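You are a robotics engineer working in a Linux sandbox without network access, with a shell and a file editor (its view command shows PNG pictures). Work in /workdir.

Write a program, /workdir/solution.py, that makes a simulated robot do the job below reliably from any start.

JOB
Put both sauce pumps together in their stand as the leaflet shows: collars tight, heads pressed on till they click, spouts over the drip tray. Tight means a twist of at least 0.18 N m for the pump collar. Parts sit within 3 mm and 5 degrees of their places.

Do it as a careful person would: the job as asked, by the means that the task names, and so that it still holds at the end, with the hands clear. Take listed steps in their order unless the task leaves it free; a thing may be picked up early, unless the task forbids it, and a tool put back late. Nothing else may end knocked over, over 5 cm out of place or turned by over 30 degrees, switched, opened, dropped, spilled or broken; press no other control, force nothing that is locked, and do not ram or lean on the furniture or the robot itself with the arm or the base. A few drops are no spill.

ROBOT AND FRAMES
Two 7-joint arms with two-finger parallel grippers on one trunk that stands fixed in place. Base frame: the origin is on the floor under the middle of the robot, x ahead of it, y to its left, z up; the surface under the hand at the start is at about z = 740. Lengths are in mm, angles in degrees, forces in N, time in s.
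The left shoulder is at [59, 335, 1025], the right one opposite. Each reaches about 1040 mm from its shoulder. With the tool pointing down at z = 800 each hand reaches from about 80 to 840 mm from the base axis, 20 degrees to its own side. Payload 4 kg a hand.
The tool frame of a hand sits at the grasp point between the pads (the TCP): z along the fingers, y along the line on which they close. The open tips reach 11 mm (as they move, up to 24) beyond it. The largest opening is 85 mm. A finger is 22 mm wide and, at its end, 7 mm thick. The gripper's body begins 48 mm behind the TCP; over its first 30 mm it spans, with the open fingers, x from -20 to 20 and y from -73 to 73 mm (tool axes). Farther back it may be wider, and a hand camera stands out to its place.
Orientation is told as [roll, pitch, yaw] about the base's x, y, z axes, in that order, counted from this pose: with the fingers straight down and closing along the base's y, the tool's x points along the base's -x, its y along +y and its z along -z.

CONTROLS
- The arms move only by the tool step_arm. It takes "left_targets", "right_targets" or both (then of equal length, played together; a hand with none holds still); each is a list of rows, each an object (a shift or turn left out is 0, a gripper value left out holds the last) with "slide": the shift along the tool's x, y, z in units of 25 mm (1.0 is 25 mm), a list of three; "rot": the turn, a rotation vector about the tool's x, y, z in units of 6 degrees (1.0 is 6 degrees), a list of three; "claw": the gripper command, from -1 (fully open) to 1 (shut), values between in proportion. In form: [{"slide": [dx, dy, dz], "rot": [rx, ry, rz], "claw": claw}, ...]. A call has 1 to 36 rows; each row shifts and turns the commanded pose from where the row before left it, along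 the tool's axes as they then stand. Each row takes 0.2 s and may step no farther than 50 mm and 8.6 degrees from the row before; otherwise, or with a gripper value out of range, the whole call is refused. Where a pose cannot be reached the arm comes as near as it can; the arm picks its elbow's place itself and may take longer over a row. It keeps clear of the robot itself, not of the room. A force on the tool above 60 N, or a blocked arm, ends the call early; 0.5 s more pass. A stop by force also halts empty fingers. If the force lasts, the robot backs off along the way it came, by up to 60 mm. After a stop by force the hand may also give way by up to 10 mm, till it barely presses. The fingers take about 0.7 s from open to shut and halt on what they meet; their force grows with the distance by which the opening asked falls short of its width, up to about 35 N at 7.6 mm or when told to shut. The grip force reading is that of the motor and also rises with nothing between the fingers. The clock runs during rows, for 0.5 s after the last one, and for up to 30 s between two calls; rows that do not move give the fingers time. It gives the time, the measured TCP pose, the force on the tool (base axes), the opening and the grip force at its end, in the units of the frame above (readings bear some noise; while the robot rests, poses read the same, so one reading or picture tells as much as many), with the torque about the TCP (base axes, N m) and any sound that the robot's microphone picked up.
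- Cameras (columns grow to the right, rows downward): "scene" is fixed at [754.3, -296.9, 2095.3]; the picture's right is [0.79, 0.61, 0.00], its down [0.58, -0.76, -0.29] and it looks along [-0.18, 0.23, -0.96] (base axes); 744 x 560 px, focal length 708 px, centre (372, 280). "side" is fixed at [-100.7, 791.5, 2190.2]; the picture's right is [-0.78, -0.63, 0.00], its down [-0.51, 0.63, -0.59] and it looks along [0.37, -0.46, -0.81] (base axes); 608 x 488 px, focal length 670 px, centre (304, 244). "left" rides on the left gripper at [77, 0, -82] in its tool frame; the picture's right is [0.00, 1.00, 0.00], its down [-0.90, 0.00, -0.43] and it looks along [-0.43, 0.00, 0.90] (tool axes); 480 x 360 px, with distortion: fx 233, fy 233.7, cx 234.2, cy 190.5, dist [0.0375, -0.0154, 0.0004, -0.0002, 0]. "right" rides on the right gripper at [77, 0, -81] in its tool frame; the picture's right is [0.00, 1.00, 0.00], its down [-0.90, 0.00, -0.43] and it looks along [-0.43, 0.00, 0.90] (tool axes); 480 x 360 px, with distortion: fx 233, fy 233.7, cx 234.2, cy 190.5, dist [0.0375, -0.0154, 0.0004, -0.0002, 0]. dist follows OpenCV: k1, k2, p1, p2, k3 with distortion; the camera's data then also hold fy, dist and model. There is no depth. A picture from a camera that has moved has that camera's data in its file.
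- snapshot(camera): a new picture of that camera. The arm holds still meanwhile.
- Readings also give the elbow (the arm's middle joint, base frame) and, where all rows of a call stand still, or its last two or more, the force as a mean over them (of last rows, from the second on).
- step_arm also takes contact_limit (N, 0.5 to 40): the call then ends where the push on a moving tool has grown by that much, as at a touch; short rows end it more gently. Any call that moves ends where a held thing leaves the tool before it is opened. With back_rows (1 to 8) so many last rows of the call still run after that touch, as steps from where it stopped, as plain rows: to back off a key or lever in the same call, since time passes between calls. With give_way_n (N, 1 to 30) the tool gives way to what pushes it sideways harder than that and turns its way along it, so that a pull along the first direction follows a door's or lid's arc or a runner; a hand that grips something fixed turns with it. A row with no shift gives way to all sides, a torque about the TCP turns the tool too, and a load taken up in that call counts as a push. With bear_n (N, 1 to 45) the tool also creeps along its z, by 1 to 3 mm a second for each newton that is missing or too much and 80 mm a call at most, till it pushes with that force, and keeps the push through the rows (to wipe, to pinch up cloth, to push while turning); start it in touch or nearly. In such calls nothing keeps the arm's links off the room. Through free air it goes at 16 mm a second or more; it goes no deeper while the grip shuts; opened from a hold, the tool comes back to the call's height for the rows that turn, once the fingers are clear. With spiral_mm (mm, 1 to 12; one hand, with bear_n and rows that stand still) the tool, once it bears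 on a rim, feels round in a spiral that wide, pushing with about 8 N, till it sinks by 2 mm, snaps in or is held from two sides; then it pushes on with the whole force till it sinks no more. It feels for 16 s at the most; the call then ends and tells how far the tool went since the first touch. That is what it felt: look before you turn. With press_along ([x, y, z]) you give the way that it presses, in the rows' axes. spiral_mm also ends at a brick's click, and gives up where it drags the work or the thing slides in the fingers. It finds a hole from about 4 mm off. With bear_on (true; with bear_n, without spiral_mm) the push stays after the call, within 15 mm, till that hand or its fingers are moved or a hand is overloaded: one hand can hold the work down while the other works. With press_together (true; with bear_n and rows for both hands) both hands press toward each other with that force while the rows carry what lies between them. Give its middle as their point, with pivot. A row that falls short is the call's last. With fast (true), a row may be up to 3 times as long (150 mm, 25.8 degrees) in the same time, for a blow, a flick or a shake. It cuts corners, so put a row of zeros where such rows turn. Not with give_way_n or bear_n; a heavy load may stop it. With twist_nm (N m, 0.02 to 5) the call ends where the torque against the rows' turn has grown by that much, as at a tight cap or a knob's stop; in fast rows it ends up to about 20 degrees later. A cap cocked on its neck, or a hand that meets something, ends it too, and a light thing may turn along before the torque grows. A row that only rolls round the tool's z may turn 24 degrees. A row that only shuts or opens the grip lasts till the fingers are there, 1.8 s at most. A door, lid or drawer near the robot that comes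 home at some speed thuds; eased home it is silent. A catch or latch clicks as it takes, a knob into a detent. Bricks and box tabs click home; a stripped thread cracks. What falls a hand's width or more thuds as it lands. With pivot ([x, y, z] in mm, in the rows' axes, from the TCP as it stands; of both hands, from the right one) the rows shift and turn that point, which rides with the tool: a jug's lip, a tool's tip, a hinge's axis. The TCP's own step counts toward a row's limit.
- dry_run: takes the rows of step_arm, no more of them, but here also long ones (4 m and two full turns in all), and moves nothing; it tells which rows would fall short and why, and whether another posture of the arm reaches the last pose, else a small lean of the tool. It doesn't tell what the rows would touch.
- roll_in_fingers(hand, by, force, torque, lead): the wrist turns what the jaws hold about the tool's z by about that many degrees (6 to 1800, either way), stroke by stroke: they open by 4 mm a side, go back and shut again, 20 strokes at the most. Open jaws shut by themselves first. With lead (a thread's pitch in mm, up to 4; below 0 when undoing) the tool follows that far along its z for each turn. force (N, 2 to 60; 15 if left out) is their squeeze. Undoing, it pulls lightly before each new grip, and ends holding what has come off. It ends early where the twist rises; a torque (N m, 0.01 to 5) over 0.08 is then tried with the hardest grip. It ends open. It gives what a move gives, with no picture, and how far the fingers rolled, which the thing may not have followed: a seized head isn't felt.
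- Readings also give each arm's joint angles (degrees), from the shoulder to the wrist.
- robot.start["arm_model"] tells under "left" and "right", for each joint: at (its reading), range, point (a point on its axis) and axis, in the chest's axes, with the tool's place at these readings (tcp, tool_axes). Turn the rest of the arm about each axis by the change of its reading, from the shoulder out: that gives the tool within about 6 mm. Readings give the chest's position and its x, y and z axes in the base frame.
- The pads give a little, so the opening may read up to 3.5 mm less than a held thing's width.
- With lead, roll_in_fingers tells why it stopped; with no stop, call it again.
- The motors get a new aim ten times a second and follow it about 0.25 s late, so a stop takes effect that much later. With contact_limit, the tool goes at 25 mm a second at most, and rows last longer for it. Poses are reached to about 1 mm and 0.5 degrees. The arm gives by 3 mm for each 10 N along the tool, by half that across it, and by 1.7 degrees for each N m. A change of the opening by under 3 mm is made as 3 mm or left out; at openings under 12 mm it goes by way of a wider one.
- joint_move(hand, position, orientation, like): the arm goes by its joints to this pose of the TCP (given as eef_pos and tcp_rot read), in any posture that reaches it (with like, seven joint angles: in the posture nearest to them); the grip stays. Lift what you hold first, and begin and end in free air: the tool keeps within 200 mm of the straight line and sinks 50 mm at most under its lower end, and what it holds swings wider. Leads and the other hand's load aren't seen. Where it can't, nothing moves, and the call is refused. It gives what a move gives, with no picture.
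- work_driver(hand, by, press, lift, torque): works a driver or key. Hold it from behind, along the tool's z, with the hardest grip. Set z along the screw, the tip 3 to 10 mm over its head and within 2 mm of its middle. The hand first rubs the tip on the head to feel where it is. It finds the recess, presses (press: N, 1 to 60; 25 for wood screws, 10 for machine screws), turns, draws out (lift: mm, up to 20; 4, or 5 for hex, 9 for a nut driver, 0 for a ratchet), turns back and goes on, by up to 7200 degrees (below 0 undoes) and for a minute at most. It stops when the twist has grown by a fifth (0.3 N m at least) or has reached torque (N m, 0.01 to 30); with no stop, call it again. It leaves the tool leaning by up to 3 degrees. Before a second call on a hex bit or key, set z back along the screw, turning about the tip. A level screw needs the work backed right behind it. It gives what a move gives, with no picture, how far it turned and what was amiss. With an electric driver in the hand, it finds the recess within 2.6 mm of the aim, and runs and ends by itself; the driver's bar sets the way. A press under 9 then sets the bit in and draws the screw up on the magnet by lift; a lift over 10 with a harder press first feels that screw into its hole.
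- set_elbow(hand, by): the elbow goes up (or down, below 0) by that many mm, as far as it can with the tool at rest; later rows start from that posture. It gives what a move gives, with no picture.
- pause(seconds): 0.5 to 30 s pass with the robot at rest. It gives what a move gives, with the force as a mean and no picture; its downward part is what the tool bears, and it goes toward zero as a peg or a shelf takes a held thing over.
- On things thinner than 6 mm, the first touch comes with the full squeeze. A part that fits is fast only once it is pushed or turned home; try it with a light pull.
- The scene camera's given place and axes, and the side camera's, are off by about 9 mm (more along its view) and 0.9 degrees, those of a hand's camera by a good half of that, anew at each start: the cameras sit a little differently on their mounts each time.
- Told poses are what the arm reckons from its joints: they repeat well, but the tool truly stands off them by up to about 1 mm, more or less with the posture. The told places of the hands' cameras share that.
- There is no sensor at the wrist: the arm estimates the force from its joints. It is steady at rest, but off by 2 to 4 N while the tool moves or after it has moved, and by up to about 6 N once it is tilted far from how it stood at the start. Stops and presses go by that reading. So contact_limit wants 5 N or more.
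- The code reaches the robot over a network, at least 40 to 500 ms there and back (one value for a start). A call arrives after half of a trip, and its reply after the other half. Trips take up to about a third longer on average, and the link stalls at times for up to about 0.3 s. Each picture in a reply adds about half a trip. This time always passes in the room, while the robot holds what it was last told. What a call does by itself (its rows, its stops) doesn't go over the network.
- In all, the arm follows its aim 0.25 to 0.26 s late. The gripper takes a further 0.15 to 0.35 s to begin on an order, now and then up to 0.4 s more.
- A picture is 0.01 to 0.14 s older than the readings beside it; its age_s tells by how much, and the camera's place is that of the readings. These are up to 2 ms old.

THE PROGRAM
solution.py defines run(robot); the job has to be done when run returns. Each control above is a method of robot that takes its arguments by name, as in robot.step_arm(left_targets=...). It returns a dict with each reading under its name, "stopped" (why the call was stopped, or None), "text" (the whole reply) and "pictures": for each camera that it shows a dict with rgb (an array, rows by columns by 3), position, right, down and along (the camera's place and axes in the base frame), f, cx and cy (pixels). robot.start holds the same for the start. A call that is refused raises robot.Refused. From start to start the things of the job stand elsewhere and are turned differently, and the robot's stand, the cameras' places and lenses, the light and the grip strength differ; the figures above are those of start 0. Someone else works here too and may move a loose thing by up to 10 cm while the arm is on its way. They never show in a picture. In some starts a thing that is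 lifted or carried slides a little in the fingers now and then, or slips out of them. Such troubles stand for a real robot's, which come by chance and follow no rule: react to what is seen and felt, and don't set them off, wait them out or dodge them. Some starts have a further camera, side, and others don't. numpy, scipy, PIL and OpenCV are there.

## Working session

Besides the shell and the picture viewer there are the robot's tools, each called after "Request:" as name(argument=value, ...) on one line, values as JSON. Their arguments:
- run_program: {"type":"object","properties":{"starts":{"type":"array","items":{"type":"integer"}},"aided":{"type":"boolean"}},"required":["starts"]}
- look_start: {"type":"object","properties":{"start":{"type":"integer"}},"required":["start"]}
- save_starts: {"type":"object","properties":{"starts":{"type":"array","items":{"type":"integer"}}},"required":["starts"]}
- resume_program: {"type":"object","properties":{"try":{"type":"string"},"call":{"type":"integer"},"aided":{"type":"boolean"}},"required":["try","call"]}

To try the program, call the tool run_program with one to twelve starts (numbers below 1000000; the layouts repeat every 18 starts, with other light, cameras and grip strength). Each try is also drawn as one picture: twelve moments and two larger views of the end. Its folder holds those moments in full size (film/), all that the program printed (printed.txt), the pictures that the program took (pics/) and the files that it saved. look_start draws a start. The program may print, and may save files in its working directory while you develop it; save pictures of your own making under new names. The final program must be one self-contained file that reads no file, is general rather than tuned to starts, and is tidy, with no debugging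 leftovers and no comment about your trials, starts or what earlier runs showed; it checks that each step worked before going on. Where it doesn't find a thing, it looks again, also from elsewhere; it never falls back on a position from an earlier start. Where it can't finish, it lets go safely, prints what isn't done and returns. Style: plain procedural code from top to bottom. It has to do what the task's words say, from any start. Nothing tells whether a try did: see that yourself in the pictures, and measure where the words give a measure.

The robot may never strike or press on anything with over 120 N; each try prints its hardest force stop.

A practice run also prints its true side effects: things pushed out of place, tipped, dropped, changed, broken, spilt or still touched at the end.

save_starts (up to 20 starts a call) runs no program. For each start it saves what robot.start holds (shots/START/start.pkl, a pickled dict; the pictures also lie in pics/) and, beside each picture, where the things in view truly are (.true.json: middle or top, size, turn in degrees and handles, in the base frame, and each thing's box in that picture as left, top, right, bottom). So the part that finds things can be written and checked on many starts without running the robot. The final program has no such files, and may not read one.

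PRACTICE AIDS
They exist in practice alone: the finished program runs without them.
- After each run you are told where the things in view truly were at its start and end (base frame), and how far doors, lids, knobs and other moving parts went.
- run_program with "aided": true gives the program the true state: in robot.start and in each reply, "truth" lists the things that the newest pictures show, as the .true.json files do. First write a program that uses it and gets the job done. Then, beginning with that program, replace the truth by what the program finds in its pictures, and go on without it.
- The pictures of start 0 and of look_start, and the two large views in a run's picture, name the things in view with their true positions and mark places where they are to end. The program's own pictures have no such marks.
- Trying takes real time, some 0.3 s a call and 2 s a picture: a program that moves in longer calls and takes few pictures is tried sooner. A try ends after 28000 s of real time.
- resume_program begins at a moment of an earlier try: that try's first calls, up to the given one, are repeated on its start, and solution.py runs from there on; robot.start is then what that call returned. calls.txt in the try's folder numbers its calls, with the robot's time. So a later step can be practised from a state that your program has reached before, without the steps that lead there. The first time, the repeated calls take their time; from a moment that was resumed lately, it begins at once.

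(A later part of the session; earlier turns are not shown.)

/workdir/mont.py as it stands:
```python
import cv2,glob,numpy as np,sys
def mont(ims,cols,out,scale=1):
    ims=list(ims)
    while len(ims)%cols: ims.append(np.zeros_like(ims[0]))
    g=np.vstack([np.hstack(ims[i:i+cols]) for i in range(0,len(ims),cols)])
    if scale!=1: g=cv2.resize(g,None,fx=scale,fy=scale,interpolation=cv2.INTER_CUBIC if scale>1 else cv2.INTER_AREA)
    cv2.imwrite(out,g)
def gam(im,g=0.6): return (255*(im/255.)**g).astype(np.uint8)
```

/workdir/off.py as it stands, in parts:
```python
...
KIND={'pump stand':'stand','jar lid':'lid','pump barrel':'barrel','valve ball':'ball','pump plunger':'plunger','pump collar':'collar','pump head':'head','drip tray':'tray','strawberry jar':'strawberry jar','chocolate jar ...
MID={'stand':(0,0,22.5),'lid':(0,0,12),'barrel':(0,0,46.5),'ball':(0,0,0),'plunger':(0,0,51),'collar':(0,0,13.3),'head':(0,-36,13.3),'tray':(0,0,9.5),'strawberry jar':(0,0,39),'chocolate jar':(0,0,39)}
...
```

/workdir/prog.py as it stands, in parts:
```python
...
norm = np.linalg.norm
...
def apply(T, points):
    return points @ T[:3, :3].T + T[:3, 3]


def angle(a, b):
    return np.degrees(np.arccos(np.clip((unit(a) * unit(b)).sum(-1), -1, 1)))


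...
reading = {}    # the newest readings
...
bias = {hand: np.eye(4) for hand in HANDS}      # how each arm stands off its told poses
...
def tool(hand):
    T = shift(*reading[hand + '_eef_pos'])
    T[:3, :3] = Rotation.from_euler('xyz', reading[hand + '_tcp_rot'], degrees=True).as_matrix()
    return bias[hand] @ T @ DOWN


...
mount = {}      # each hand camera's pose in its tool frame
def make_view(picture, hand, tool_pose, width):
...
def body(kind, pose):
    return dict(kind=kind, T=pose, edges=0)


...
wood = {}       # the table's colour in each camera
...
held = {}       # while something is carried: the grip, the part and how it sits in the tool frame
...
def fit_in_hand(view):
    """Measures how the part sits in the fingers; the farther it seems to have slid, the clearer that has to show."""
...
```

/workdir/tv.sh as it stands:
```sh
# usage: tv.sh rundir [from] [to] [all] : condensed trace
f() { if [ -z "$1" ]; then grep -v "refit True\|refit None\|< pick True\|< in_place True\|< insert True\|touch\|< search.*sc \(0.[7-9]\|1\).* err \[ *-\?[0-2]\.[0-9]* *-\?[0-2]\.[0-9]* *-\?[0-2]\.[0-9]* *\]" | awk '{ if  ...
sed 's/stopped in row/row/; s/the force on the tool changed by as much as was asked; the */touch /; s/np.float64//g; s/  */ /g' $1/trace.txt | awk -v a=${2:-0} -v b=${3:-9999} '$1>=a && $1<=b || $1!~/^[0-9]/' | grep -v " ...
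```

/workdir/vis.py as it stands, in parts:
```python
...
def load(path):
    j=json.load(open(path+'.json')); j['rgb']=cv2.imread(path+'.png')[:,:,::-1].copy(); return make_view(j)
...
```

Request:
run_program(starts=[108,111,112,113,114,115,116,117,119], aided=true)

```text
start 108: the program ran to its end; ended at 815 s after 405 calls; force stops 0; side effects: none; picture: runs/017_start108/film.png
truly, at the start (base frame, mm): pump stand middle [618.0, 5.0, 762.0], turned -14.0 degrees; strawberry jar middle [723.0, 271.0, 787.0], turned -119.0 degrees; jar lid middle [650.0, 188.0, 762.0], turned -94.0 degrees; pump barrel middle [587.0, 298.0, 796.0], turned 16.0 degrees; valve ball middle [582.0, 153.0, 757.0], turned -77.0 degrees; pump plunger middle [530.0, 249.0, 801.0], turned 32.0 degrees; chocolate jar middle [684.0, -311.0, 789.0], turned -172.0 degrees; jar lid middle [670.0, -188.0, 762.0], turned -29.0 degrees; pump barrel middle [498.0, -366.0, 786.0], turned 42.0 degrees; valve ball middle [606.0, -275.0, 757.0], turned 2.0 degrees; pump plunger middle [532.0, -299.0, 801.0], turned 90.0 degrees; drip tray middle [374.0, -245.0, 759.0], turned -113.0 degrees; pump collar middle [474.0, 186.0, 763.0], turned -94.0 degrees; pump head middle [406.0, 311.0, 760.0], turned -121.0 degrees; pump collar middle [477.0, -178.0, 763.0], turned -89.0 degrees; pump head middle [478.0, -274.0, 763.0], turned 1.0 degrees
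truly, at the end (base frame, mm): pump stand middle [618.0, 5.0, 762.0], turned -14.0 degrees; strawberry jar middle [581.0, 53.0, 787.0], turned 165.0 degrees; jar lid middle [675.0, 29.0, 832.0], turned -14.0 degrees; valve ball middle [581.0, 54.0, 770.0], turned -124.0 degrees; pump plunger middle [581.0, 54.0, 842.0], turned 7.0 degrees; chocolate jar middle [674.0, 29.0, 787.0], turned -14.0 degrees; jar lid middle [581.0, 53.0, 832.0], turned -16.0 degrees; pump barrel middle [581.0, 54.0, 806.0], turned 71.0 degrees; pump plunger middle [675.0, 29.0, 842.0], turned 67.0 degrees; drip tray middle [604.0, -47.0, 757.0], turned -15.0 degrees; pump collar middle [581.0, 53.0, 846.0], turned -125.0 degrees; pump head middle [572.0, 19.0, 896.0], turned -15.0 degrees; pump collar middle [675.0, 29.0, 846.0], turned -156.0 degrees; pump head middle [666.0, -6.0, 896.0], turned -14.0 degrees; pump parts board middle [539.0, 246.0, 759.0], turned -94.0 degrees; pump parts board middle [538.0, -242.0, 759.0], turned -89.0 degrees
Both pumps are put together.
 str:47 cho:34 lid:29 lid:27 bar:28 bar:28 bal:81 bal:26 plu:28 plu:27 col:111 col:107 hea:50 hea:30 tra:32 | real 908 cpu 53 calls 406

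start 111: the program ran to its end; ended at 834 s after 421 calls; force stops 0; side effects: none; picture: runs/017_start111/film.png
truly, at the start (base frame, mm): pump stand middle [473.0, 5.0, 762.0], turned 157.0 degrees; strawberry jar middle [589.0, 292.0, 789.0], turned -124.0 degrees; jar lid middle [602.0, 198.0, 762.0], turned -91.0 degrees; pump barrel middle [503.0, 315.0, 796.0], turned -91.0 degrees; valve ball middle [525.0, 154.0, 757.0], turned 88.0 degrees; pump plunger middle [502.0, 250.0, 801.0], turned -91.0 degrees; chocolate jar middle [625.0, -366.0, 786.0], turned 159.0 degrees; jar lid middle [571.0, -185.0, 762.0], turned -98.0 degrees; pump barrel middle [438.0, -374.0, 786.0], turned 21.0 degrees; valve ball middle [529.0, -401.0, 747.0], turned -139.0 degrees; pump plunger middle [583.0, -259.0, 801.0], turned 154.0 degrees; drip tray middle [357.0, -350.0, 759.0], turned 94.0 degrees; pump collar middle [389.0, 187.0, 763.0], turned -165.0 degrees; pump head middle [407.0, 276.0, 763.0], turned -73.0 degrees; pump collar middle [429.0, -178.0, 763.0], turned -89.0 degrees; pump head middle [430.0, -274.0, 763.0], turned 1.0 degrees
truly, at the end (base frame, mm): pump stand middle [473.0, 5.0, 762.0], turned 157.0 degrees; strawberry jar middle [503.0, -48.0, 787.0], turned 156.0 degrees; jar lid middle [503.0, -48.0, 832.0], turned -25.0 degrees; pump barrel middle [502.0, -48.0, 806.0], turned -130.0 degrees; valve ball middle [415.0, -9.0, 770.0], turned 21.0 degrees; pump plunger middle [415.0, -9.0, 842.0], turned -116.0 degrees; chocolate jar middle [415.0, -10.0, 787.0], turned 156.0 degrees; jar lid middle [415.0, -10.0, 832.0], turned 155.0 degrees; pump barrel middle [415.0, -9.0, 806.0], turned 57.0 degrees; valve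 ball middle [502.0, -48.0, 770.0], turned -155.0 degrees; pump plunger middle [502.0, -48.0, 842.0], turned -177.0 degrees; drip tray middle [494.0, 55.0, 757.0], turned 158.0 degrees; pump collar middle [415.0, -10.0, 846.0], turned 116.0 degrees; pump head middle [516.0, -14.0, 896.0], turned 157.0 degrees; pump collar middle [503.0, -48.0, 846.0], turned -154.0 degrees; pump head middle [429.0, 25.0, 894.0], turned 157.0 degrees
Both pumps are put together.
 str:42 cho:30 lid:28 lid:31 bar:28 bar:29 bal:27 bal:83 plu:25 plu:28 col:112 col:112 hea:67 hea:34 tra:26 | real 897 cpu 49 calls 422

start 112: the program ran to its end; ended at 980 s after 502 calls; force stops 0; side effects: none; picture: runs/017_start112/film.png
truly, at the start (base frame, mm): pump stand middle [375.0, 2.0, 762.0], turned 164.0 degrees; strawberry jar middle [546.0, 329.0, 789.0], turned -54.0 degrees; jar lid middle [416.0, 402.0, 752.0], turned -124.0 degrees; pump barrel middle [408.0, 212.0, 796.0], turned -152.0 degrees; valve ball middle [519.0, 165.0, 757.0], turned -161.0 degrees; pump plunger middle [352.0, 219.0, 801.0], turned 161.0 degrees; chocolate jar middle [513.0, -385.0, 784.0], turned -180.0 degrees; jar lid middle [555.0, -195.0, 762.0], turned -90.0 degrees; pump barrel middle [431.0, -367.0, 786.0], turned -76.0 degrees; valve ball middle [421.0, -309.0, 757.0], turned 31.0 degrees; pump plunger middle [499.0, -254.0, 801.0], turned 169.0 degrees; drip tray middle [328.0, -220.0, 759.0], turned 20.0 degrees; pump collar middle [592.0, 189.0, 763.0], turned -90.0 degrees; pump head middle [279.0, 201.0, 760.0], turned -31.0 degrees; pump collar middle [367.0, -329.0, 763.0], turned -99.0 degrees; pump head middle [586.0, -420.0, 753.0], turned -2.0 degrees
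truly, at the end (base frame, mm): pump stand middle [375.0, 2.0, 762.0], turned 164.0 degrees; strawberry jar middle [411.0, -46.0, 787.0], turned 163.0 degrees; jar lid middle [319.0, -20.0, 832.0], turned 162.0 degrees; pump barrel middle [412.0, -45.0, 806.0], turned 176.0 degrees; valve ball middle [412.0, -45.0, 770.0], turned 21.0 degrees; pump plunger middle [412.0, -46.0, 842.0], turned 134.0 degrees; chocolate jar middle [319.0, -20.0, 787.0], turned 163.0 degrees; jar lid middle [412.0, -46.0, 832.0], turned 162.0 degrees; pump barrel middle [318.0, -20.0, 806.0], turned -32.0 degrees; pump plunger middle [318.0, -20.0, 842.0], turned -164.0 degrees; drip tray middle [388.0, 55.0, 757.0], turned -16.0 degrees; pump collar middle [412.0, -46.0, 846.0], turned -165.0 degrees; pump head middle [327.0, 15.0, 896.0], turned 165.0 degrees; pump collar middle [319.0, -20.0, 846.0], turned -74.0 degrees; pump head middle [422.0, -11.0, 895.0], turned 165.0 degrees; pump parts board middle [437.0, 256.0, 759.0], turned -90.0 degrees
Both pumps are put together.
 str:48 cho:29 lid:24 lid:25 bar:24 bar:28 bal:28 bal:26 plu:25 plu:27 col:107 col:100 hea:32 hea:37 tra:287 | real 1024 cpu 60 calls 503

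start 113: the program ran to its end; ended at 1252 s after 663 calls; force stops 0; side effects: none; picture: runs/017_start113/film.png
truly, at the start (base frame, mm): pump stand middle [485.0, -7.0, 762.0], turned -15.0 degrees; strawberry jar middle [535.0, 247.0, 789.0], turned 109.0 degrees; jar lid middle [595.0, 395.0, 754.0], turned 174.0 degrees; pump barrel middle [389.0, 243.0, 796.0], turned 27.0 degrees; valve ball middle [511.0, 401.0, 747.0], turned 54.0 degrees; pump plunger middle [315.0, 249.0, 801.0], turned -44.0 degrees; chocolate jar middle [588.0, -335.0, 789.0], turned -22.0 degrees; jar lid middle [576.0, -206.0, 762.0], turned -49.0 degrees; pump barrel middle [490.0, -286.0, 796.0], turned -114.0 degrees; valve ball middle [409.0, -349.0, 757.0], turned 177.0 degrees; pump plunger middle [506.0, -399.0, 791.0], turned 153.0 degrees; drip tray middle [287.0, -304.0, 759.0], turned 128.0 degrees; pump collar middle [528.0, 138.0, 761.0], turned -14.0 degrees; pump head middle [379.0, 346.0, 760.0], turned 160.0 degrees; pump collar middle [380.0, -180.0, 763.0], turned -90.0 degrees; pump head middle [380.0, -276.0, 763.0], turned 0.0 degrees
truly, at the end (base frame, mm): pump stand middle [485.0, -7.0, 762.0], turned -15.0 degrees; strawberry jar middle [448.0, 41.0, 787.0], turned -17.0 degrees; jar lid middle [540.0, 15.0, 832.0], turned 164.0 degrees; pump barrel middle [540.0, 15.0, 806.0], turned 12.0 degrees; valve ball middle [540.0, 15.0, 770.0], turned 24.0 degrees; pump plunger middle [449.0, 41.0, 842.0], turned -62.0 degrees; chocolate jar middle [540.0, 16.0, 787.0], turned -16.0 degrees; jar lid middle [448.0, 41.0, 832.0], turned -17.0 degrees; pump barrel middle [449.0, 41.0, 806.0], turned -66.0 degrees; pump plunger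 middle [540.0, 15.0, 842.0], turned -172.0 degrees; drip tray middle [471.0, -59.0, 757.0], turned 165.0 degrees; pump collar middle [448.0, 41.0, 846.0], turned -118.0 degrees; pump head middle [440.0, 6.0, 895.0], turned -15.0 degrees; pump collar middle [540.0, 15.0, 846.0], turned -102.0 degrees; pump head middle [531.0, -19.0, 896.0], turned -15.0 degrees; pump parts board middle [440.0, -250.0, 759.0], turned -89.0 degrees
Both pumps are put together.
 str:44 cho:30 lid:48 lid:73 bar:29 bar:28 bal:30 bal:358 plu:26 plu:27 col:100 col:106 hea:72 hea:38 tra:108 | real 1146 cpu 83 calls 664

start 114: the program ran to its end; ended at 782 s after 393 calls; force stops 0; side effects: none; picture: runs/017_start114/film.png
truly, at the start (base frame, mm): pump stand middle [511.0, -12.0, 762.0], turned -95.0 degrees; strawberry jar middle [540.0, 271.0, 789.0], turned -167.0 degrees; jar lid middle [556.0, 160.0, 762.0], turned -150.0 degrees; pump barrel middle [297.0, 215.0, 796.0], turned -27.0 degrees; valve ball middle [443.0, 352.0, 747.0], turned 96.0 degrees; pump plunger middle [347.0, 315.0, 801.0], turned 98.0 degrees; chocolate jar middle [556.0, -289.0, 789.0], turned -93.0 degrees; jar lid middle [468.0, -397.0, 752.0], turned -76.0 degrees; pump barrel middle [486.0, -322.0, 796.0], turned -177.0 degrees; valve ball middle [511.0, -215.0, 757.0], turned 8.0 degrees; pump plunger middle [489.0, -262.0, 801.0], turned 15.0 degrees; drip tray middle [313.0, -217.0, 759.0], turned 71.0 degrees; pump collar middle [348.0, 129.0, 760.0], turned 100.0 degrees; pump head middle [401.0, 273.0, 763.0], turned -14.0 degrees; pump collar middle [407.0, -257.0, 763.0], turned -162.0 degrees; pump head middle [604.0, -413.0, 753.0], turned 21.0 degrees
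truly, at the end (base frame, mm): pump stand middle [511.0, -12.0, 762.0], turned -95.0 degrees; strawberry jar middle [553.0, 32.0, 787.0], turned -95.0 degrees; jar lid middle [553.0, 32.0, 832.0], turned 85.0 degrees; pump barrel middle [544.0, -64.0, 806.0], turned -34.0 degrees; valve ball middle [544.0, -64.0, 770.0], turned -19.0 degrees; pump plunger middle [544.0, -64.0, 842.0], turned 61.0 degrees; chocolate jar middle [543.0, -63.0, 787.0], turned -97.0 degrees; jar lid middle [543.0, -63.0, 832.0], turned -98.0 degrees; pump barrel middle [554.0, 32.0, 806.0], turned -136.0 degrees; pump plunger middle [553.0, 32.0, 842.0], turned 36.0 degrees; drip tray middle [456.0, -8.0, 757.0], turned -95.0 degrees; pump collar middle [553.0, 32.0, 846.0], turned 157.0 degrees; pump head middle [508.0, -61.0, 895.0], turned -94.0 degrees; pump collar middle [543.0, -63.0, 846.0], turned -163.0 degrees; pump head middle [517.0, 35.0, 896.0], turned -95.0 degrees; pump parts board middle [440.0, -245.0, 759.0], turned -90.0 degrees
Both pumps are put together.
 str:47 cho:26 lid:27 lid:66 bar:26 bar:28 bal:29 bal:30 plu:26 plu:27 col:100 col:101 hea:56 hea:30 tra:33 | real 862 cpu 50 calls 394

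start 115: the program ran to its end; ended at 751 s after 382 calls; force stops 0; side effects: none; picture: runs/017_start115/film.png
truly, at the start (base frame, mm): pump stand middle [462.0, -23.0, 762.0], turned -93.0 degrees; strawberry jar middle [574.0, 311.0, 789.0], turned -96.0 degrees; jar lid middle [569.0, 146.0, 762.0], turned 70.0 degrees; pump barrel middle [470.0, 276.0, 796.0], turned 163.0 degrees; valve ball middle [433.0, 387.0, 747.0], turned -127.0 degrees; pump plunger middle [288.0, 284.0, 801.0], turned 144.0 degrees; chocolate jar middle [555.0, -300.0, 789.0], turned -90.0 degrees; jar lid middle [568.0, -206.0, 762.0], turned 116.0 degrees; pump barrel middle [458.0, -283.0, 796.0], turned 160.0 degrees; valve ball middle [588.0, -361.0, 747.0], turned 73.0 degrees; pump plunger middle [428.0, -364.0, 791.0], turned -172.0 degrees; drip tray middle [286.0, -277.0, 759.0], turned -111.0 degrees; pump collar middle [413.0, 134.0, 760.0], turned 21.0 degrees; pump head middle [356.0, 271.0, 763.0], turned -1.0 degrees; pump collar middle [380.0, -180.0, 763.0], turned -90.0 degrees; pump head middle [380.0, -276.0, 763.0], turned 0.0 degrees
truly, at the end (base frame, mm): pump stand middle [462.0, -23.0, 762.0], turned -93.0 degrees; strawberry jar middle [501.0, 23.0, 787.0], turned -94.0 degrees; jar lid middle [497.0, -73.0, 832.0], turned 85.0 degrees; pump barrel middle [501.0, 23.0, 806.0], turned 143.0 degrees; valve ball middle [501.0, 23.0, 770.0], turned -175.0 degrees; pump plunger middle [498.0, -73.0, 842.0], turned 1.0 degrees; chocolate jar middle [497.0, -73.0, 787.0], turned -94.0 degrees; jar lid middle [502.0, 23.0, 832.0], turned -95.0 degrees; pump barrel middle [498.0, -74.0, 806.0], turned 178.0 degrees; valve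 ball middle [498.0, -74.0, 770.0], turned 0.0 degrees; pump plunger middle [501.0, 23.0, 842.0], turned -123.0 degrees; drip tray middle [407.0, -21.0, 757.0], turned 87.0 degrees; pump collar middle [502.0, 23.0, 846.0], turned 67.0 degrees; pump head middle [462.0, -72.0, 895.0], turned -93.0 degrees; pump collar middle [497.0, -73.0, 846.0], turned -109.0 degrees; pump head middle [465.0, 24.0, 895.0], turned -92.0 degrees
Both pumps are put together.
 str:37 cho:27 lid:27 lid:28 bar:26 bar:26 bal:29 bal:31 plu:23 plu:33 col:99 col:104 hea:35 hea:31 tra:62 | real 793 cpu 42 calls 383

start 116: the program ran to its end; ended at 756 s after 378 calls; force stops 0; side effects: none; picture: runs/017_start116/film.png
truly, at the start (base frame, mm): pump stand middle [472.0, -53.0, 762.0], turned -143.0 degrees; strawberry jar middle [555.0, 250.0, 789.0], turned -90.0 degrees; jar lid middle [555.0, 145.0, 762.0], turned -90.0 degrees; pump barrel middle [311.0, 178.0, 796.0], turned -7.0 degrees; valve ball middle [451.0, 338.0, 747.0], turned -82.0 degrees; pump plunger middle [481.0, 240.0, 801.0], turned -156.0 degrees; chocolate jar middle [592.0, -343.0, 789.0], turned 38.0 degrees; jar lid middle [555.0, -245.0, 762.0], turned -90.0 degrees; pump barrel middle [461.0, -416.0, 786.0], turned -24.0 degrees; valve ball middle [401.0, -291.0, 757.0], turned 180.0 degrees; pump plunger middle [421.0, -361.0, 801.0], turned 72.0 degrees; drip tray middle [301.0, -348.0, 759.0], turned 26.0 degrees; pump collar middle [417.0, 113.0, 763.0], turned 141.0 degrees; pump head middle [394.0, 227.0, 763.0], turned -61.0 degrees; pump collar middle [380.0, -230.0, 763.0], turned -90.0 degrees; pump head middle [577.0, -441.0, 753.0], turned 118.0 degrees
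truly, at the end (base frame, mm): pump stand middle [472.0, -53.0, 762.0], turned -143.0 degrees; strawberry jar middle [533.0, -54.0, 787.0], turned -145.0 degrees; jar lid middle [456.0, -112.0, 832.0], turned 35.0 degrees; pump barrel middle [533.0, -54.0, 806.0], turned -12.0 degrees; valve ball middle [533.0, -54.0, 770.0], turned -116.0 degrees; pump plunger middle [533.0, -54.0, 842.0], turned 178.0 degrees; chocolate jar middle [456.0, -112.0, 787.0], turned 36.0 degrees; jar lid middle [533.0, -55.0, 832.0], turned -146.0 degrees; pump barrel middle [456.0, -113.0, 806.0], turned 25.0 degrees; pump plunger middle [456.0, -112.0, 842.0], turned 106.0 degrees; drip tray middle [439.0, -10.0, 757.0], turned 37.0 degrees; pump collar middle [533.0, -55.0, 846.0], turned 101.0 degrees; pump head middle [512.0, -26.0, 897.0], turned -143.0 degrees; pump collar middle [456.0, -112.0, 846.0], turned -158.0 degrees; pump head middle [434.0, -83.0, 895.0], turned -144.0 degrees; pump parts board middle [440.0, -295.0, 759.0], turned -90.0 degrees
Both pumps are put together.
 str:44 cho:29 lid:26 lid:29 bar:25 bar:28 bal:28 bal:26 plu:26 plu:26 col:109 col:110 hea:29 hea:30 tra:61 | real 833 cpu 52 calls 379

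start 117: the program ran to its end; ended at 1258 s after 523 calls; force stops 0; side effects: none; picture: runs/017_start117/film.png
truly, at the start (base frame, mm): pump stand middle [545.0, -57.0, 762.0], turned -91.0 degrees; strawberry jar middle [683.0, 177.0, 784.0], turned 175.0 degrees; jar lid middle [594.0, 335.0, 754.0], turned -114.0 degrees; pump barrel middle [347.0, 230.0, 796.0], turned -150.0 degrees; valve ball middle [513.0, 91.0, 757.0], turned -69.0 degrees; pump plunger middle [586.0, 259.0, 801.0], turned 21.0 degrees; chocolate jar middle [576.0, -342.0, 789.0], turned 24.0 degrees; jar lid middle [598.0, -232.0, 762.0], turned -47.0 degrees; pump barrel middle [643.0, -430.0, 786.0], turned -109.0 degrees; valve ball middle [510.0, -207.0, 757.0], turned 71.0 degrees; pump plunger middle [450.0, -414.0, 791.0], turned -58.0 degrees; drip tray middle [332.0, -207.0, 759.0], turned -62.0 degrees; pump collar middle [507.0, 318.0, 759.0], turned -176.0 degrees; pump head middle [436.0, 291.0, 760.0], turned -169.0 degrees; pump collar middle [430.0, -230.0, 763.0], turned -90.0 degrees; pump head middle [430.0, -326.0, 763.0], turned 0.0 degrees
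truly, at the end (base frame, mm): pump stand middle [545.0, -57.0, 762.0], turned -91.0 degrees; strawberry jar middle [584.0, -10.0, 787.0], turned 88.0 degrees; jar lid middle [584.0, -10.0, 832.0], turned 87.0 degrees; pump barrel middle [584.0, -10.0, 806.0], turned -168.0 degrees; pump plunger middle [584.0, -10.0, 842.0], turned -6.0 degrees; chocolate jar middle [582.0, -106.0, 787.0], turned 88.0 degrees; jar lid middle [582.0, -105.0, 832.0], turned 87.0 degrees; pump plunger middle [582.0, -105.0, 842.0], turned -17.0 degrees; drip tray middle [491.0, -57.0, 757.0], turned 89.0 degrees; pump collar middle [584.0, -10.0, 846.0], turned 50.0 degrees; pump head middle [549.0, -9.0, 895.0], turned -92.0 degrees; pump collar middle [582.0, -105.0, 846.0], turned -139.0 degrees; pump head middle [546.0, -104.0, 896.0], turned -91.0 degrees; pump parts board middle [490.0, -295.0, 759.0], turned -90.0 degrees; pump parts board middle [491.0, 197.0, 759.0], turned -90.0 degrees
Both pumps are put together.
 str:50 cho:39 lid:32 lid:38 bar:37 bar:35 bal:403 bal:31 plu:32 plu:35 col:120 col:126 hea:40 hea:38 tra:45 | real 1107 cpu 90 calls 524

start 119: the program ran to its end; ended at 887 s after 366 calls; force stops 0; side effects: none; picture: runs/017_start119/film.png
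truly, at the start (base frame, mm): pump stand middle [412.0, 2.0, 762.0], turned -33.0 degrees; strawberry jar middle [545.0, 267.0, 789.0], turned 85.0 degrees; jar lid middle [586.0, 186.0, 762.0], turned 86.0 degrees; pump barrel middle [301.0, 218.0, 796.0], turned 142.0 degrees; valve ball middle [354.0, 195.0, 757.0], turned -138.0 degrees; pump plunger middle [381.0, 303.0, 801.0], turned -89.0 degrees; chocolate jar middle [555.0, -300.0, 789.0], turned -90.0 degrees; jar lid middle [530.0, -201.0, 762.0], turned 20.0 degrees; pump barrel middle [455.0, -310.0, 796.0], turned -90.0 degrees; valve ball middle [475.0, -271.0, 757.0], turned -107.0 degrees; pump plunger middle [456.0, -385.0, 791.0], turned 102.0 degrees; drip tray middle [284.0, -307.0, 759.0], turned -118.0 degrees; pump collar middle [457.0, 401.0, 753.0], turned -170.0 degrees; pump head middle [282.0, 296.0, 760.0], turned -90.0 degrees; pump collar middle [395.0, -212.0, 763.0], turned 127.0 degrees; pump head middle [601.0, -412.0, 753.0], turned -38.0 degrees
truly, at the end (base frame, mm): pump stand middle [412.0, 2.0, 762.0], turned -33.0 degrees; strawberry jar middle [392.0, 58.0, 787.0], turned -33.0 degrees; jar lid middle [473.0, 8.0, 832.0], turned 145.0 degrees; pump barrel middle [392.0, 59.0, 806.0], turned 142.0 degrees; valve ball middle [392.0, 59.0, 770.0], turned -145.0 degrees; pump plunger middle [392.0, 58.0, 842.0], turned -124.0 degrees; chocolate jar middle [473.0, 7.0, 787.0], turned -34.0 degrees; jar lid middle [392.0, 58.0, 832.0], turned -34.0 degrees; pump barrel middle [473.0, 7.0, 806.0], turned -48.0 degrees; valve ball middle [473.0, 7.0, 770.0], turned -28.0 degrees; pump plunger middle [473.0, 8.0, 842.0], turned 139.0 degrees; drip tray middle [383.0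, -43.0, 757.0], turned -32.0 degrees; pump collar middle [473.0, 8.0, 846.0], turned 117.0 degrees; pump head middle [373.0, 28.0, 896.0], turned -32.0 degrees; pump collar middle [392.0, 58.0, 846.0], turned 156.0 degrees; pump head middle [454.0, -23.0, 896.0], turned -32.0 degrees
Both pumps are put together.
 str:50 cho:38 lid:36 lid:35 bar:34 bar:35 bal:43 bal:35 plu:39 plu:35 col:121 col:112 hea:38 hea:37 tra:38 | real 899 cpu 44 calls 367
```

```bash
cd /workdir && cp -r src /tmp/src_017 && python t29.py 017 | cut -c1-330; cat > tf.sh <<'E'
# events that are not routine
grep -a "False\|look_for\|DETOUR\|HANDOVER\|NONE\|spiral\|left the tool\|above 60\|blocked\|== install\|< search\|put_down" $1/trace.txt | sed 's/stopped in row/row/; s/np.float64//g; s/  */ /g' | awk -v a=${2:-60} -v b=${3:-9999} '$1>=a && $1<=b' | grep -v "> put_down\|> look_for" | awk '/== install/{h=$0; next} {if(h!="")print h; h=""; print}' | cut -c1-${4:-150}
E
chmod +x tf.sh; for s in 112 113 117; do echo "#### $s"; ./tf.sh runs/017_start$s | head -42; done
```

```text
017_start108 collar@294 dt7 [ 2  1 -2] t0/0
017_start111 
017_start112 collar@262 dt7 [2 0 0] t0/1; tray@373 dt6 [3 0 3] t4/0; DROP drip tray@406 dt5.7; tray@493 dt8 [3 0 3] t3/1
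017_start113 DROP jar lid@130 dt1.5; barrel@197 dt5 [-1  0  6] t1/0; ball@219 dt8 [ 0  0 -2] t1/0; head@548 dt5 [ 2 -1  9] t12/0; head@573 dt17 [-1  1 -6] t7/7; DROP drip tray@611 dt1.1
017_start114 
017_start115 
017_start116 
017_start117 lid@131 dt14 [2 2 0] t0/3
017_start119 
#### 112
 345 p93 684.7 == install tray
 347 p93 691.9 < make_plan right price 20.6 tilt 0 w 41 DETOUR at [ 328.3 -219.8 761.3] 
 360 p96 718.9 < put_down None w 46.4 54.0 
 373 p99 741.5 < insert False w 46.4 40.8 
 378 p100 756.7 < put_down None w 46.4 54.0 
 390 p103 775.4 < insert False w 46.4 40.8 
 395 p104 789.9 < put_down None w 46.4 54.0 
 406 p106 804.3 ! step_arm right {} row 4 (right hand): the held thing left the tool; the commanded pose is now the [] [542.6, 5.6, 938.3] F [0.3, -1.
 407 p106 809.9 < insert False w 46.4 0.0 
 409 p106 812.6 < put_down None w 46.4 54.8 
 426 p113 841.6 < search tray [564. -40.3 749.5] yaw 124 tilt 0.0 sc 0.88 | err [-0. 0.7 0.5] tyaw -55.0 ttilt 0 
 426 p113 841.6 < look_for missing [] cpu 2
 429 p113 847.8 < make_plan left price 14.8 tilt 0 w 41 DETOUR at [564. -40.3 748.5] 
 442 p116 867.5 < put_down None w 54.0 85.2 
 447 p117 879.4 < refit False tray [ 340. -260. 759.5] yaw 120 tilt 0.0 sc 0.35 | err [ -9. -11. 0.5] tyaw -58.0 ttilt 0 
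 447 p117 879.4 < pick False w 54.0 54.4 
 463 p124 907.5 < search tray [ 348.9 -248.2 759.6] yaw 122 tilt 0.0 sc 0.88 | err [-0.1 0.8 0.6] tyaw -58.0 ttilt 0 
 463 p124 907.5 < look_for missing [] cpu 2
 474 p127 928.2 < insert False w 54.0 40.8 
 479 p128 942.5 < put_down None w 54.0 54.4 
 498 p133 964.0 ! step_arm right {'bear_n': 10, 'spiral_mm': 4} row 8 (right hand): it sank and bears again, or is held from two sides; the com [] [31
#### 113
 96 p33 195.7 == install lid
 116 p38 224.1 ! step_arm left {'bear_n': 10, 'spiral_mm': 4} None [] [542.2, 12.9, 853.5] F [0.7, 5.7, 7.9] w 30.8
 119 p39 244.3 == install lid
 130 p41 261.0 ! step_arm right {} row 4 (right hand): the held thing left the tool; the commanded pose is now the [] [575.5, -205.6, 814.4] F [0.4, 0
 132 p41 265.3 < put_down None w 45.6 45.6 
 148 p48 291.7 < search lid [ 577.5 -205.1 762.1] yaw 131 tilt 0.0 sc 0.96 | err [-0.5 0.9 0.1] tyaw -49.0 ttilt 0 
 148 p48 291.7 < look_for missing [] cpu 3
 224 p68 406.7 == install ball
 234 p70 422.3 < pick False w 27.2 26.9 
 250 p77 448.8 < search ball [ 408.9 -348.7 757.2] yaw -0 tilt 0.0 sc 1.01 | err [-0.1 0.3 0.2] tyaw 177.0 ttilt 0 
 250 p77 448.8 < look_for missing [] 
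 259 p79 463.7 < pick False w 27.2 27.7 
 275 p86 490.3 < search ball [ 408.8 -348.8 757.2] yaw -0 tilt 0.0 sc 1.01 | err [-0.2 0.2 0.2] tyaw 177.0 ttilt 0 
 275 p86 490.3 < look_for missing [] 
 284 p88 505.1 < pick False w 27.2 26.9 
 300 p95 531.7 < search ball [ 408.9 -348.9 757.3] yaw -0 tilt 0.1 sc 1.01 | err [-0.1 0.1 0.3] tyaw 177.0 ttilt 0 
 300 p95 531.7 < look_for missing [] 
 309 p97 546.5 < pick False w 27.2 27.2 
 325 p104 573.1 < search ball [ 408.8 -348.8 757. ] yaw -0 tilt 0.1 sc 0.99 | err [-0.2 0.2 -0. ] tyaw 177.0 ttilt 0 
 325 p104 573.1 < look_for missing [] 
 334 p106 587.4 < pick False w 27.2 27.2 
 350 p113 614.0 < search ball [ 408.7 -349. 756.7] yaw -0 tilt 0.0 sc 1.00 | err [-0.3 -0. -0.3] tyaw 177.0 ttilt 0 
 350 p113 614.0 < look_for missing [] 
 359 p115 628.6 < pick False w 27.2 27.2 
 375 p122 654.9 < search ball [ 408.9 -348.7 757.1] yaw -0 tilt 0.0 sc 1.00 | err [-0.1 0.3 0.1] tyaw 177.0 ttilt 0 
 375 p122 654.9 < look_for missing [] 
 384 p124 669.6 < pick False w 27.2 26.9 
 400 p131 696.5 < search ball [ 409. -348.7 757.3] yaw -0 tilt 0.0 sc 1.01 | err [0. 0.3 0.3] tyaw 177.0 ttilt 0 
 400 p131 696.5 < look_for missing [] 
 409 p133 711.0 < pick False w 27.2 27.2 
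 425 p140 737.6 < search ball [ 408.7 -349. 756.8] yaw -0 tilt 0.1 sc 0.97 | err [-0.3 0. -0.2] tyaw 177.0 ttilt 0 
 425 p140 737.6 < look_for missing [] 
 536 p165 1024.8 == install head
 548 p168 1049.2 < insert False w 55.2 33.6 
 553 p169 1062.8 < put_down None w 55.2 46.5 
 601 p180 1135.7 == install tray
 603 p180 1142.0 < make_plan right price 20.4 tilt 15 w 41 DETOUR at [ 286.8 -304.2 758.5] 
 611 p182 1153.7 ! step_arm right {} row 4 (right hand): the held thing left the tool; the commanded pose is now the [] [289.4, -314.5, 808.5] F [1.7,
 614 p182 1160.3 < put_down None w 46.5 54.3 
 630 p189 1186.6 < search tray [ 290.2 -311.1 759.5] yaw 130 tilt 0.0 sc 0.93 | err [-0.8 -0.1 0.5] tyaw 130.0 ttilt 0 
 630 p189 1186.6 < look_for missing [] cpu 2
 631 p189 1186.6 < make_plan right price 20.2 tilt 15 w 41 DETOUR at [ 290.2 -311.1 758.5] 
#### 117
 173 p53 376.4 == install ball
 184 p55 403.7 < pick False w 42.0 27.5 
 200 p62 438.0 < search ball [514.2 92. 757. ] yaw 0 tilt 0.0 sc 0.86 | err [ 1.2 1. -0. ] tyaw -69.0 ttilt 0 
 200 p62 438.0 < look_for missing [] 
 210 p64 463.5 < pick False w 42.0 26.9 
 226 p71 497.8 < search ball [514.2 91.9 757. ] yaw -0 tilt 0.1 sc 0.91 | err [ 1.2 0.9 -0. ] tyaw -69.0 ttilt 0 
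 226 p71 497.8 < look_for missing [] 
 236 p73 523.7 < pick False w 42.0 26.9 
 252 p80 558.1 < search ball [514.6 92.3 757. ] yaw 0 tilt 0.0 sc 0.91 | err [ 0.6 0.3 -0. ] tyaw -69.0 ttilt 0 
 252 p80 558.1 < look_for missing [] 
 262 p82 584.3 < pick False w 42.0 26.9 
 278 p89 618.6 < search ball [514.5 92.3 757. ] yaw -0 tilt 0.0 sc 0.90 | err [ 0.5 0.3 -0. ] tyaw -69.0 ttilt 0 
 278 p89 618.6 < look_for missing [] 
 288 p91 644.0 < pick False w 42.0 27.2 
 304 p98 678.2 < search ball [514.5 92.2 757. ] yaw -0 tilt 0.1 sc 0.86 | err [ 0.5 0.2 -0. ] tyaw -69.0 ttilt 0 
 304 p98 678.2 < look_for missing [] 
 314 p100 704.2 < pick False w 42.0 26.9 
 330 p107 738.5 < search ball [514.7 93.6 757. ] yaw 0 tilt 0.0 sc 0.87 | err [ 0.7 0.6 -0. ] tyaw -69.0 ttilt 1 
 330 p107 738.5 < look_for missing [] 
```

```bash
cd /workdir && ./tv.sh runs/017_start113 225 234 all | cut -c1-170 | grep -v "None"; ./tv.sh runs/017_start113 428 440 all | cut -c1-170| grep "ball\|!"; ./tv.sh runs/017_start117 175 184 all | cut -c1-170 | grep "ball\|!"; python - <<'E'
import pickle
for s,a,b in ((113,230,235),(117,180,185)):
    L=pickle.load(open(f'runs/017_start{s}/log.pkl','rb'))
    for i in range(a,b):
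        n,k,r=L[i]
        if n=='step_arm':
            h='left' if 'left_targets' in k else 'right'
            print(s,i,h,r[h+'_eef_pos'],r[h+'_tcp_rot'],r[h+'_contact_force'],r[h+'_width'],r['stopped'])
E
echo; ./tv.sh runs/017_start112 364 378 all | cut -c1-170 | grep "tray\|!"
```

```text
 226 p68 411.7 < make_plan right price 8.8 tilt 0 w 14 at [ 409. -348.9 756.7] 
 229 p69 415.5 < refit True ball [ 405.2 -348.6 747. ] yaw 180 tilt 0.0 sc 1.09 | err [ -3.8 0.4 -10. ] tyaw 177.0 ttilt 0 
 229 p69 415.5 < refit True tray [ 286.3 -303.4 759.5] yaw 128 tilt 0.0 sc 0.85 | err [-0.7 0.6 0.5] tyaw 128.0 ttilt 0 
 229 p69 415.5 < refit True head [ 379.9 -275.9 763.3] yaw -0 tilt 0.0 sc 0.92 | err [-0.1 0.1 0.3] tyaw 0.0 ttilt 0 
 229 p69 415.5 < refit True plunger [ 505.7 -398.8 791. ] yaw -7 tilt 0.0 sc 0.89 | err [-0.3 0.2 -0. ] tyaw 153.0 ttilt 0 
 231 p70 417.2 < refit True ball [ 403.5 -348.9 747. ] yaw 180 tilt 0.0 sc 1.00 | err [ -5.5 0.1 -10. ] tyaw 177.0 ttilt 0 
 231 p70 417.2 < refit True head [ 380.5 -276.7 763.3] yaw -0 tilt 0.0 sc 0.81 | err [ 0.5 -0.7 0.3] tyaw 0.0 ttilt 0 
 231 p70 417.2 < refit True plunger [ 505.9 -398.8 791. ] yaw -7 tilt 0.0 sc 0.65 | err [-0.1 0.2 0. ] tyaw 153.0 ttilt 0 
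 231 p70 417.2 < refit True ball [ 404. -348.8 747. ] yaw 180 tilt 0.1 sc 0.87 | err [ -5. 0.2 -10. ] tyaw 177.0 ttilt 0 
 232 p70 417.2 ! step_arm right {'contact_limit': 7} row 3 (right hand): touch [] [404.1, -348.6, 773.3] F [-0.1, 0.4, 2.5] w 26.9
 234 p70 422.3 < pick False w 27.2 26.9 
 234 p70 422.3 > look_for missing ['ball']
 429 p141 745.3 < refit True ball [ 408.4 -348.5 756.1] yaw 180 tilt 0.1 sc 0.95 | err [-0.6 0.5 -0.9] tyaw 177.0 ttilt 0 
 431 p142 746.9 < refit True ball [ 403.3 -348.9 747. ] yaw 180 tilt 0.1 sc 1.10 | err [ -5.7 0.1 -10. ] tyaw 177.0 ttilt 0 
 431 p142 746.9 < refit True ball [ 405.4 -348.7 750.1] yaw 180 tilt 0.1 sc 0.91 | err [-3.6 0.3 -6.9] tyaw 177.0 ttilt 0 
 436 p143 756.5 in hand moved(tool) [-1.3 0.1 -0.3] [-0. -0. -0.] w 14.0 ball [417.5 10.7 875.4] yaw -135 tilt 0.3 sc 0.67 | err [-3.5 -4.3 -5.6] tyaw -138.0 ttilt 2
 439 p144 759.0 in hand moved(tool) [ 0.8 0.1 -0.8] [-0. 0. -0.] w 14.0 ball [447.9 41.1 864.4] yaw -135 tilt 0.1 sc 0.70 | err [-3.1 -2.9 -5.6] tyaw -138.0 ttilt 2
 179 p54 394.8 < refit True ball [513.4 90.1 747. ] yaw -90 tilt 15.0 sc 1.22 | err [ 0.4 -0.9 -10. ] tyaw -69.0 ttilt 0 
 181 p55 397.3 < refit True ball [514. 88.1 747. ] yaw -90 tilt 15.0 sc 1.14 | err [ 1. -2.9 -10. ] tyaw -69.0 ttilt 0 
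 181 p55 397.3 < refit True ball [513.8 88.5 747. ] yaw -90 tilt 14.9 sc 0.87 | err [ 0.8 -2.5 -10. ] tyaw -69.0 ttilt 0 
 182 p55 397.3 ! step_arm right {'contact_limit': 7} row 3 (right hand): touch [] [513.6, 80.9, 771.9] F [-0.5, 0.4, -0.7] w 27.2
 184 p55 403.7 > look_for missing ['ball']
113 230 right [405.8, -348.6, 808.4] [0.0, -0.1, -179.9] [-0.3, -0.5, 0.8] 26.9 None
113 232 right [404.1, -348.6, 773.3] [-0.1, -0.1, -179.9] [-0.1, 0.4, 2.5] 26.9 stopped in row 3 (right hand): the force on the tool changed by as much as was asked; the commanded pose now lies on the row's line, as far along as the tool got
113 233 right [404.1, -348.5, 773.4] [0.0, -0.1, -179.9] [-0.2, 0.4, 1.8] 26.9 None
113 234 right [404.3, -348.8, 828.5] [0.0, 0.0, -179.9] [-1.1, 0.4, 0.9] 26.9 None
117 180 right [513.0, 73.5, 805.8] [0.0, 15.1, -90.1] [0.4, 1.3, -0.1] 27.5 None
117 182 right [513.6, 80.9, 771.9] [-0.1, 15.1, -90.2] [-0.5, 0.4, -0.7] 27.2 stopped in row 3 (right hand): the force on the tool changed by as much as was asked; the commanded pose now lies on the row's line, as far along as the tool got
117 183 right [513.8, 81.0, 771.9] [0.0, 15.1, -90.1] [-0.2, 0.4, -0.6] 27.5 None
117 184 right [513.5, 66.9, 824.9] [0.0, 15.1, -90.1] [0.3, 0.1, -0.7] 27.5 None

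 365 p97 729.3 < refit True tray [580.9 -60.7 749.5] yaw 120 tilt 0.0 sc 1.02 | err [-0.1 0.3 0.5] tyaw -60.0 ttilt 0 
 367 p98 731.0 < refit True tray [582. -62.5 749.5] yaw 120 tilt 0.0 sc 0.82 | err [ 1. -1.5 0.5] tyaw -60.0 ttilt 0 
 367 p98 731.0 < refit True tray [581.9 -62.2 749.5] yaw 120 tilt 0.0 sc 0.86 | err [ 0.9 -1.2 0.5] tyaw -60.0 ttilt 0 
 373 p99 741.5 in hand moved(tool) [11.1 -0.3 11.7] [-0. 12.9 0.4] w 40.8 tray [401.4 97.8 918.5] yaw 164 tilt 12.8 sc 0.65 | err [ 2.4 -0.2 -11.5] tyaw -16.0 ttilt 4
 375 p100 745.1 in hand moved(tool) [0. 0.1 0. ] [-0. 0.1 -0.3] w 40.8 tray [580.2 -59.9 918.7] yaw 120 tilt 12.8 sc 1.10 | err [ 0.2 -1.9 -11.3] tyaw -60.0 ttilt 4
 376 p100 745.1 ! step_arm right {'contact_limit': 6} row 12 (right hand): touch [] [539.4, 13.1, 768.9] F [0.9, -1.5, -4.2] w 40.8
```

```bash
cd /workdir && cat > t28.py <<'E'
# collect in-hand samples (with pictures) of runs given
from off import *
S=[]
for d in sorted(sum([glob.glob('/workdir/runs/%s_*'%a) for a in sys.argv[1:]],[])):
    IH=pickle.load(open(d+'/inhand.pkl','rb'))
    st=pickle.load(open(sorted(glob.glob(d+'/state*.pkl'))[0],'rb')); mount.update(st['mount']); bias.update(st['bias']); wood.update(st['wood'])
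    L=pickle.load(open(d+'/log.pkl','rb')); pics=[]; last=None
    for n,k,r in L:
        if n=='snapshot': pics.append((k['camera'],r['pictures'][k['camera']],last,r.get('truth',[])))
        elif n!='dry_run': last=r
    files=[f for f in sorted(glob.glob(d+'/pics/*.png')) if not os.path.basename(f).startswith('000')]
    prev=None
    for n,kind,h0,pt,h1 in IH:
        h,p,rd,truth=pics[n-1]; P.reading.update(rd); T=tool(h)
        c=apply(T@h1,np.array(MID[kind],float))
        c2=[q for q in truth if KIND.get(q['name'])==kind]
        if c2:
            S.append(dict(d=d,n=n,kind=kind,h0=h0,pt=pt,h1=h1,q=min(c2,key=lambda q:norm(np.array(q['centre'])-c)),T=T,h=h,p=p,file=files[n-1],w=rd[h+'_width'],mount=mount[h].copy(),chained=prev is not None and np.allclose(prev,h0)))
        prev=h1
pickle.dump(S,open('ih.pkl','wb')); print(len(S))
E
cat > t32.py <<'E'
# evaluate fit_in_hand offline
from off import *
S=pickle.load(open('ih.pkl','rb')); kinds=sys.argv[1:]; E={}
def viewof(s):
    p=dict(s['p'],rgb=cv2.imread(s['file'])[:,:,::-1].copy()); mount[s['h']]=s['mount']; return make_view(p,s['h'],s['T'],s['w'])
if __name__=='__main__':
  for s in S:
    k=s['kind']
    if kinds and k.split()[-1] not in kinds: continue
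    v=viewof(s); h0=held['sits'] if s['chained'] and held else s['h0']
    held.update(hand=s['h'],part=body(k,s['T']@h0),sits=h0,point=s['pt'])
    fit_in_hand(v)
    e=[s['T'][:3,:3].T@(apply(s['T']@h,np.array(MID[k],float))-s['q']['centre']) for h in (h0,held['sits'])]
    t=[angle((s['T']@h)[:3,2],Z) for h in (h0,held['sits'])]; dt=(t[1]-s['q']['tilt'])*(k!='ball')
    E.setdefault(k.split()[-1],[]).append(np.r_[e[1],dt])
    if k!='ball' and (norm(e[1])>2.6 or abs(dt)>3): print(s['d'][-12:],s['n'],k,np.round(e[0],1),np.round(e[1],1),np.round(t,1),s['q']['tilt'],'sc %.2f'%held['part']['score'])
  for k,e in E.items(): print(k,len(e),'mean',np.mean(e,0),'sd',np.std(e,0))
E
python t28.py 016 017; python t32.py | cut -c1-120
```

```text
568
016_start102 74 plunger [0.6 0.1 0.2] [ 2.6  0.2 -0.5] [0.1 3.9] 0 sc 0.53
016_start102 101 tray [-0.1  0.1 -0.7] [6.4 0.1 4.9] [0.1 7.5] 0 sc 0.67
016_start102 102 tray [6.2 1.1 5.2] [6.3 1.4 5.4] [0.6 0.6] 7 sc 0.89
016_start103 36 lid [-2.1 -0.   2.2] [-1.7 -0.   1.7] [0.4 5. ] 1 sc 0.64
016_start103 37 lid [-1.2  0.2  2. ] [-1.1  0.2  1.6] [5.6 4.3] 1 sc 0.67
016_start105 74 plunger [-1.6  0.6  3.7] [-2.7  0.9  3.5] [0.1 1.5] 2 sc 0.57
016_start105 75 plunger [-1.9  0.2  3.6] [-1.2  0.1  3.5] [0.3 1.2] 1 sc 0.48
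016_start105 79 plunger [-2.  -0.5  4.7] [-2.7 -0.6  4.4] [0.3 0.3] 1 sc 0.50
016_start105 80 plunger [-2.1 -0.4  4.5] [-1.6 -0.4  4.3] [0.4 0.8] 1 sc 0.46
016_start106 74 plunger [ 3.  -0.  -8.1] [ 3.8  0.6 -6.7] [0.2 0.4] 0 sc 0.57
016_start106 75 plunger [ 3.3  1.2 -6.1] [ 2.4  1.1 -4.7] [0.5 0.6] 1 sc 0.55
016_start106 76 plunger [ 2.4  0.  -5.2] [ 2.1 -0.2 -5.2] [0.1 0.7] 0 sc 0.62
016_start106 77 plunger [ 1.6  1.1 -4.3] [ 0.8  0.6 -2.8] [0.9 0.6] 1 sc 0.63
016_start106 79 plunger [-1.5 -0.1  2.2] [-1.7 -0.3  2.2] [0.6 0.9] 1 sc 0.62
016_start106 99 head [-1.   0.5  2.2] [-1.2  0.3  2.3] [0.2 0.1] 0 sc 0.62
016_start107 69 plunger [ 1.3 -0.5 -2.3] [ 1.3 -0.3 -2.3] [0.3 0.3] 0 sc 0.59
016_start109 64 barrel [-0.3 -0.9  2. ] [ 0.  -1.1  1.8] [0.3 0.6] 4 sc 0.43
016_start109 96 plunger [-0.5 -0.   3.9] [-0.6  0.4  3.6] [0.7 1.4] 3 sc 0.49
016_start109 97 plunger [-0.8  0.3  3.4] [-2.1  0.4  2.5] [0.4 4.1] 4 sc 0.46
016_start109 98 plunger [-1.7  0.1  2.8] [-1.8 -0.   2.7] [7.6 8. ] 9 sc 0.48
016_start109 99 plunger [0.8 0.7 4.3] [-1.7  0.3  3.8] [11.2 15.2] 20 sc 0.51
016_start110 112 tray [-1.8 -2.1 -1.4] [-2.  -1.7 -1.2] [0.1 1.6] 2 sc 0.72
016_start110 113 tray [-2.2 -2.  -0.7] [-3.1 -2.   0.4] [0.2 0.4] 1 sc 0.71
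017_start108 107 head [-0.5 -1.   2.4] [-0.5 -0.9  2.7] [0.2 0.6] 1 sc 0.71
017_start108 113 tray [-2.5  0.4  1. ] [-2.4  0.7  1.1] [0.2 0.3] 0 sc 0.68
017_start111 110 head [0.3 0.2 1.5] [-0.2  0.1  2.7] [0.  0.6] 0 sc 0.59
017_start112 92 head [-1.4 -0.6  1.9] [-1.5 -0.7  2.1] [0.3 0.5] 1 sc 0.59
017_start112 96 tray [-0.9  0.3 -0.5] [-1.4  0.6 -3.3] [0.1 2.1] 0 sc 0.66
017_start112 99 tray [-4.6  0.8 -2.1] [6.5 0.5 9.8] [ 0.2 12.8] 4 sc 0.65
017_start112 100 tray [ 6.8 -0.9  9.2] [ 6.8 -0.8  9.2] [12.8 12.8] 4 sc 1.10
017_start112 103 tray [ 0.3  0.1 -0.8] [12.9 -0.1  8.1] [ 0.6 13.3] 1 sc 0.66
017_start112 104 tray [12.5 -1.3  8.9] [12.7 -1.3  8.9] [13. 13.] 0 sc 0.84
017_start112 127 tray [-0.1  0.3 -0.7] [12.5 -0.1  8.3] [ 0.2 12.8] 0 sc 0.64
017_start112 128 tray [12.6 -1.1  9. ] [12.7 -1.   9. ] [12.8 12.9] 0 sc 0.83
017_start112 132 tray [-3.5  1.7 -3.3] [-1.9  1.5  2.7] [0.4 3.5] 3 sc 0.70
017_start112 133 tray [-2.1  1.1  3. ] [-1.7  0.9  3.2] [0.1 0.5] 1 sc 0.83
017_start113 172 head [0.3 0.3 0.3] [-1.5  0.1  4.2] [0.5 6.7] 1 sc 0.60
017_start113 173 head [-1.3 -0.9  4.3] [-1.3 -0.9  4.3] [0.2 0.2] 6 sc 0.65
017_start113 174 head [-0.6 -0.8  9.9] [-2.  -0.8  2.1] [0.8 6.8] 7 sc 0.60
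017_start113 195 tray [-0.4 -1.   0.4] [ 5.4 -1.1  4.5] [0.2 6.5] 0 sc 0.76
017_start113 196 tray [5.4 0.1 5.2] [5.9 0.2 5.3] [0.1 0.6] 6 sc 0.84
017_start114 96 head [-1.7 -0.5  2.8] [-1.6 -0.5  2.8] [0.1 0.2] 0 sc 0.67
017_start114 97 head [-1.7 -0.1  3.4] [-1.7 -0.1  3.3] [0.2 0.6] 1 sc 0.70
017_start114 102 head [-1.6  0.1  2.1] [-1.6  0.2  2.4] [0.1 0.4] 0 sc 0.59
017_start115 72 plunger [-0.3 -0.2 -0.6] [ 1.6 -0.1 -0.1] [0.1 5.6] 0 sc 0.50
017_start115 88 head [-1.3 -0.4  2.2] [-1.5 -0.5  2.4] [0.1 0.4] 0 sc 0.70
017_start115 89 head [-1.2 -0.7  2.9] [-1.3 -0.8  3. ] [0.  0.1] 0 sc 0.67
017_start115 102 tray [-1.1  0.1 -0.7] [4.2 0.1 5. ] [0.2 6.2] 0 sc 0.68
017_start117 141 head [0.1 0.3 2.7] [0.3 0.4 2.9] [0.1 0.3] 0 sc 0.67
017_start119 67 plunger [-0.9  0.4  0. ] [0.1 0.5 0.4] [0.1 3.2] 0 sc 0.49
017_start119 87 head [-0.4  0.9 -1.5] [-2.3  0.   2.3] [0.5 2.6] 3 sc 0.62
017_start119 88 head [-1.8 -0.1  2.4] [-1.7 -0.4  2.6] [0.1 0.5] 0 sc 0.63
jar 74 mean [-0.57  0.    0.15  0.2 ] sd [0.47 0.44 0.45 0.22]
lid 73 mean [-0.93  0.13  0.23  0.21] sd [0.54 0.51 0.57 0.87]
barrel 69 mean [-0.54 -0.02 -0.04  0.04] sd [0.62 0.59 0.58 0.66]
ball 68 mean [-2.01  0.09  2.2   0.  ] sd [1.28 0.55 1.56 0.  ]
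plunger 82 mean [-0.09  0.1  -0.05  0.22] sd [1.06 0.56 1.76 1.22]
collar 76 mean [-0.15  0.04 -0.29  0.01] sd [0.47 0.5  0.48 1.07]
head 90 mean [-0.47 -0.22  1.2  -0.16] sd [0.66 0.52 1.06 1.07]
tray 36 mean [ 1.55 -0.06  2.26  2.29] sd [4.93 0.83 3.58 4.81]
```

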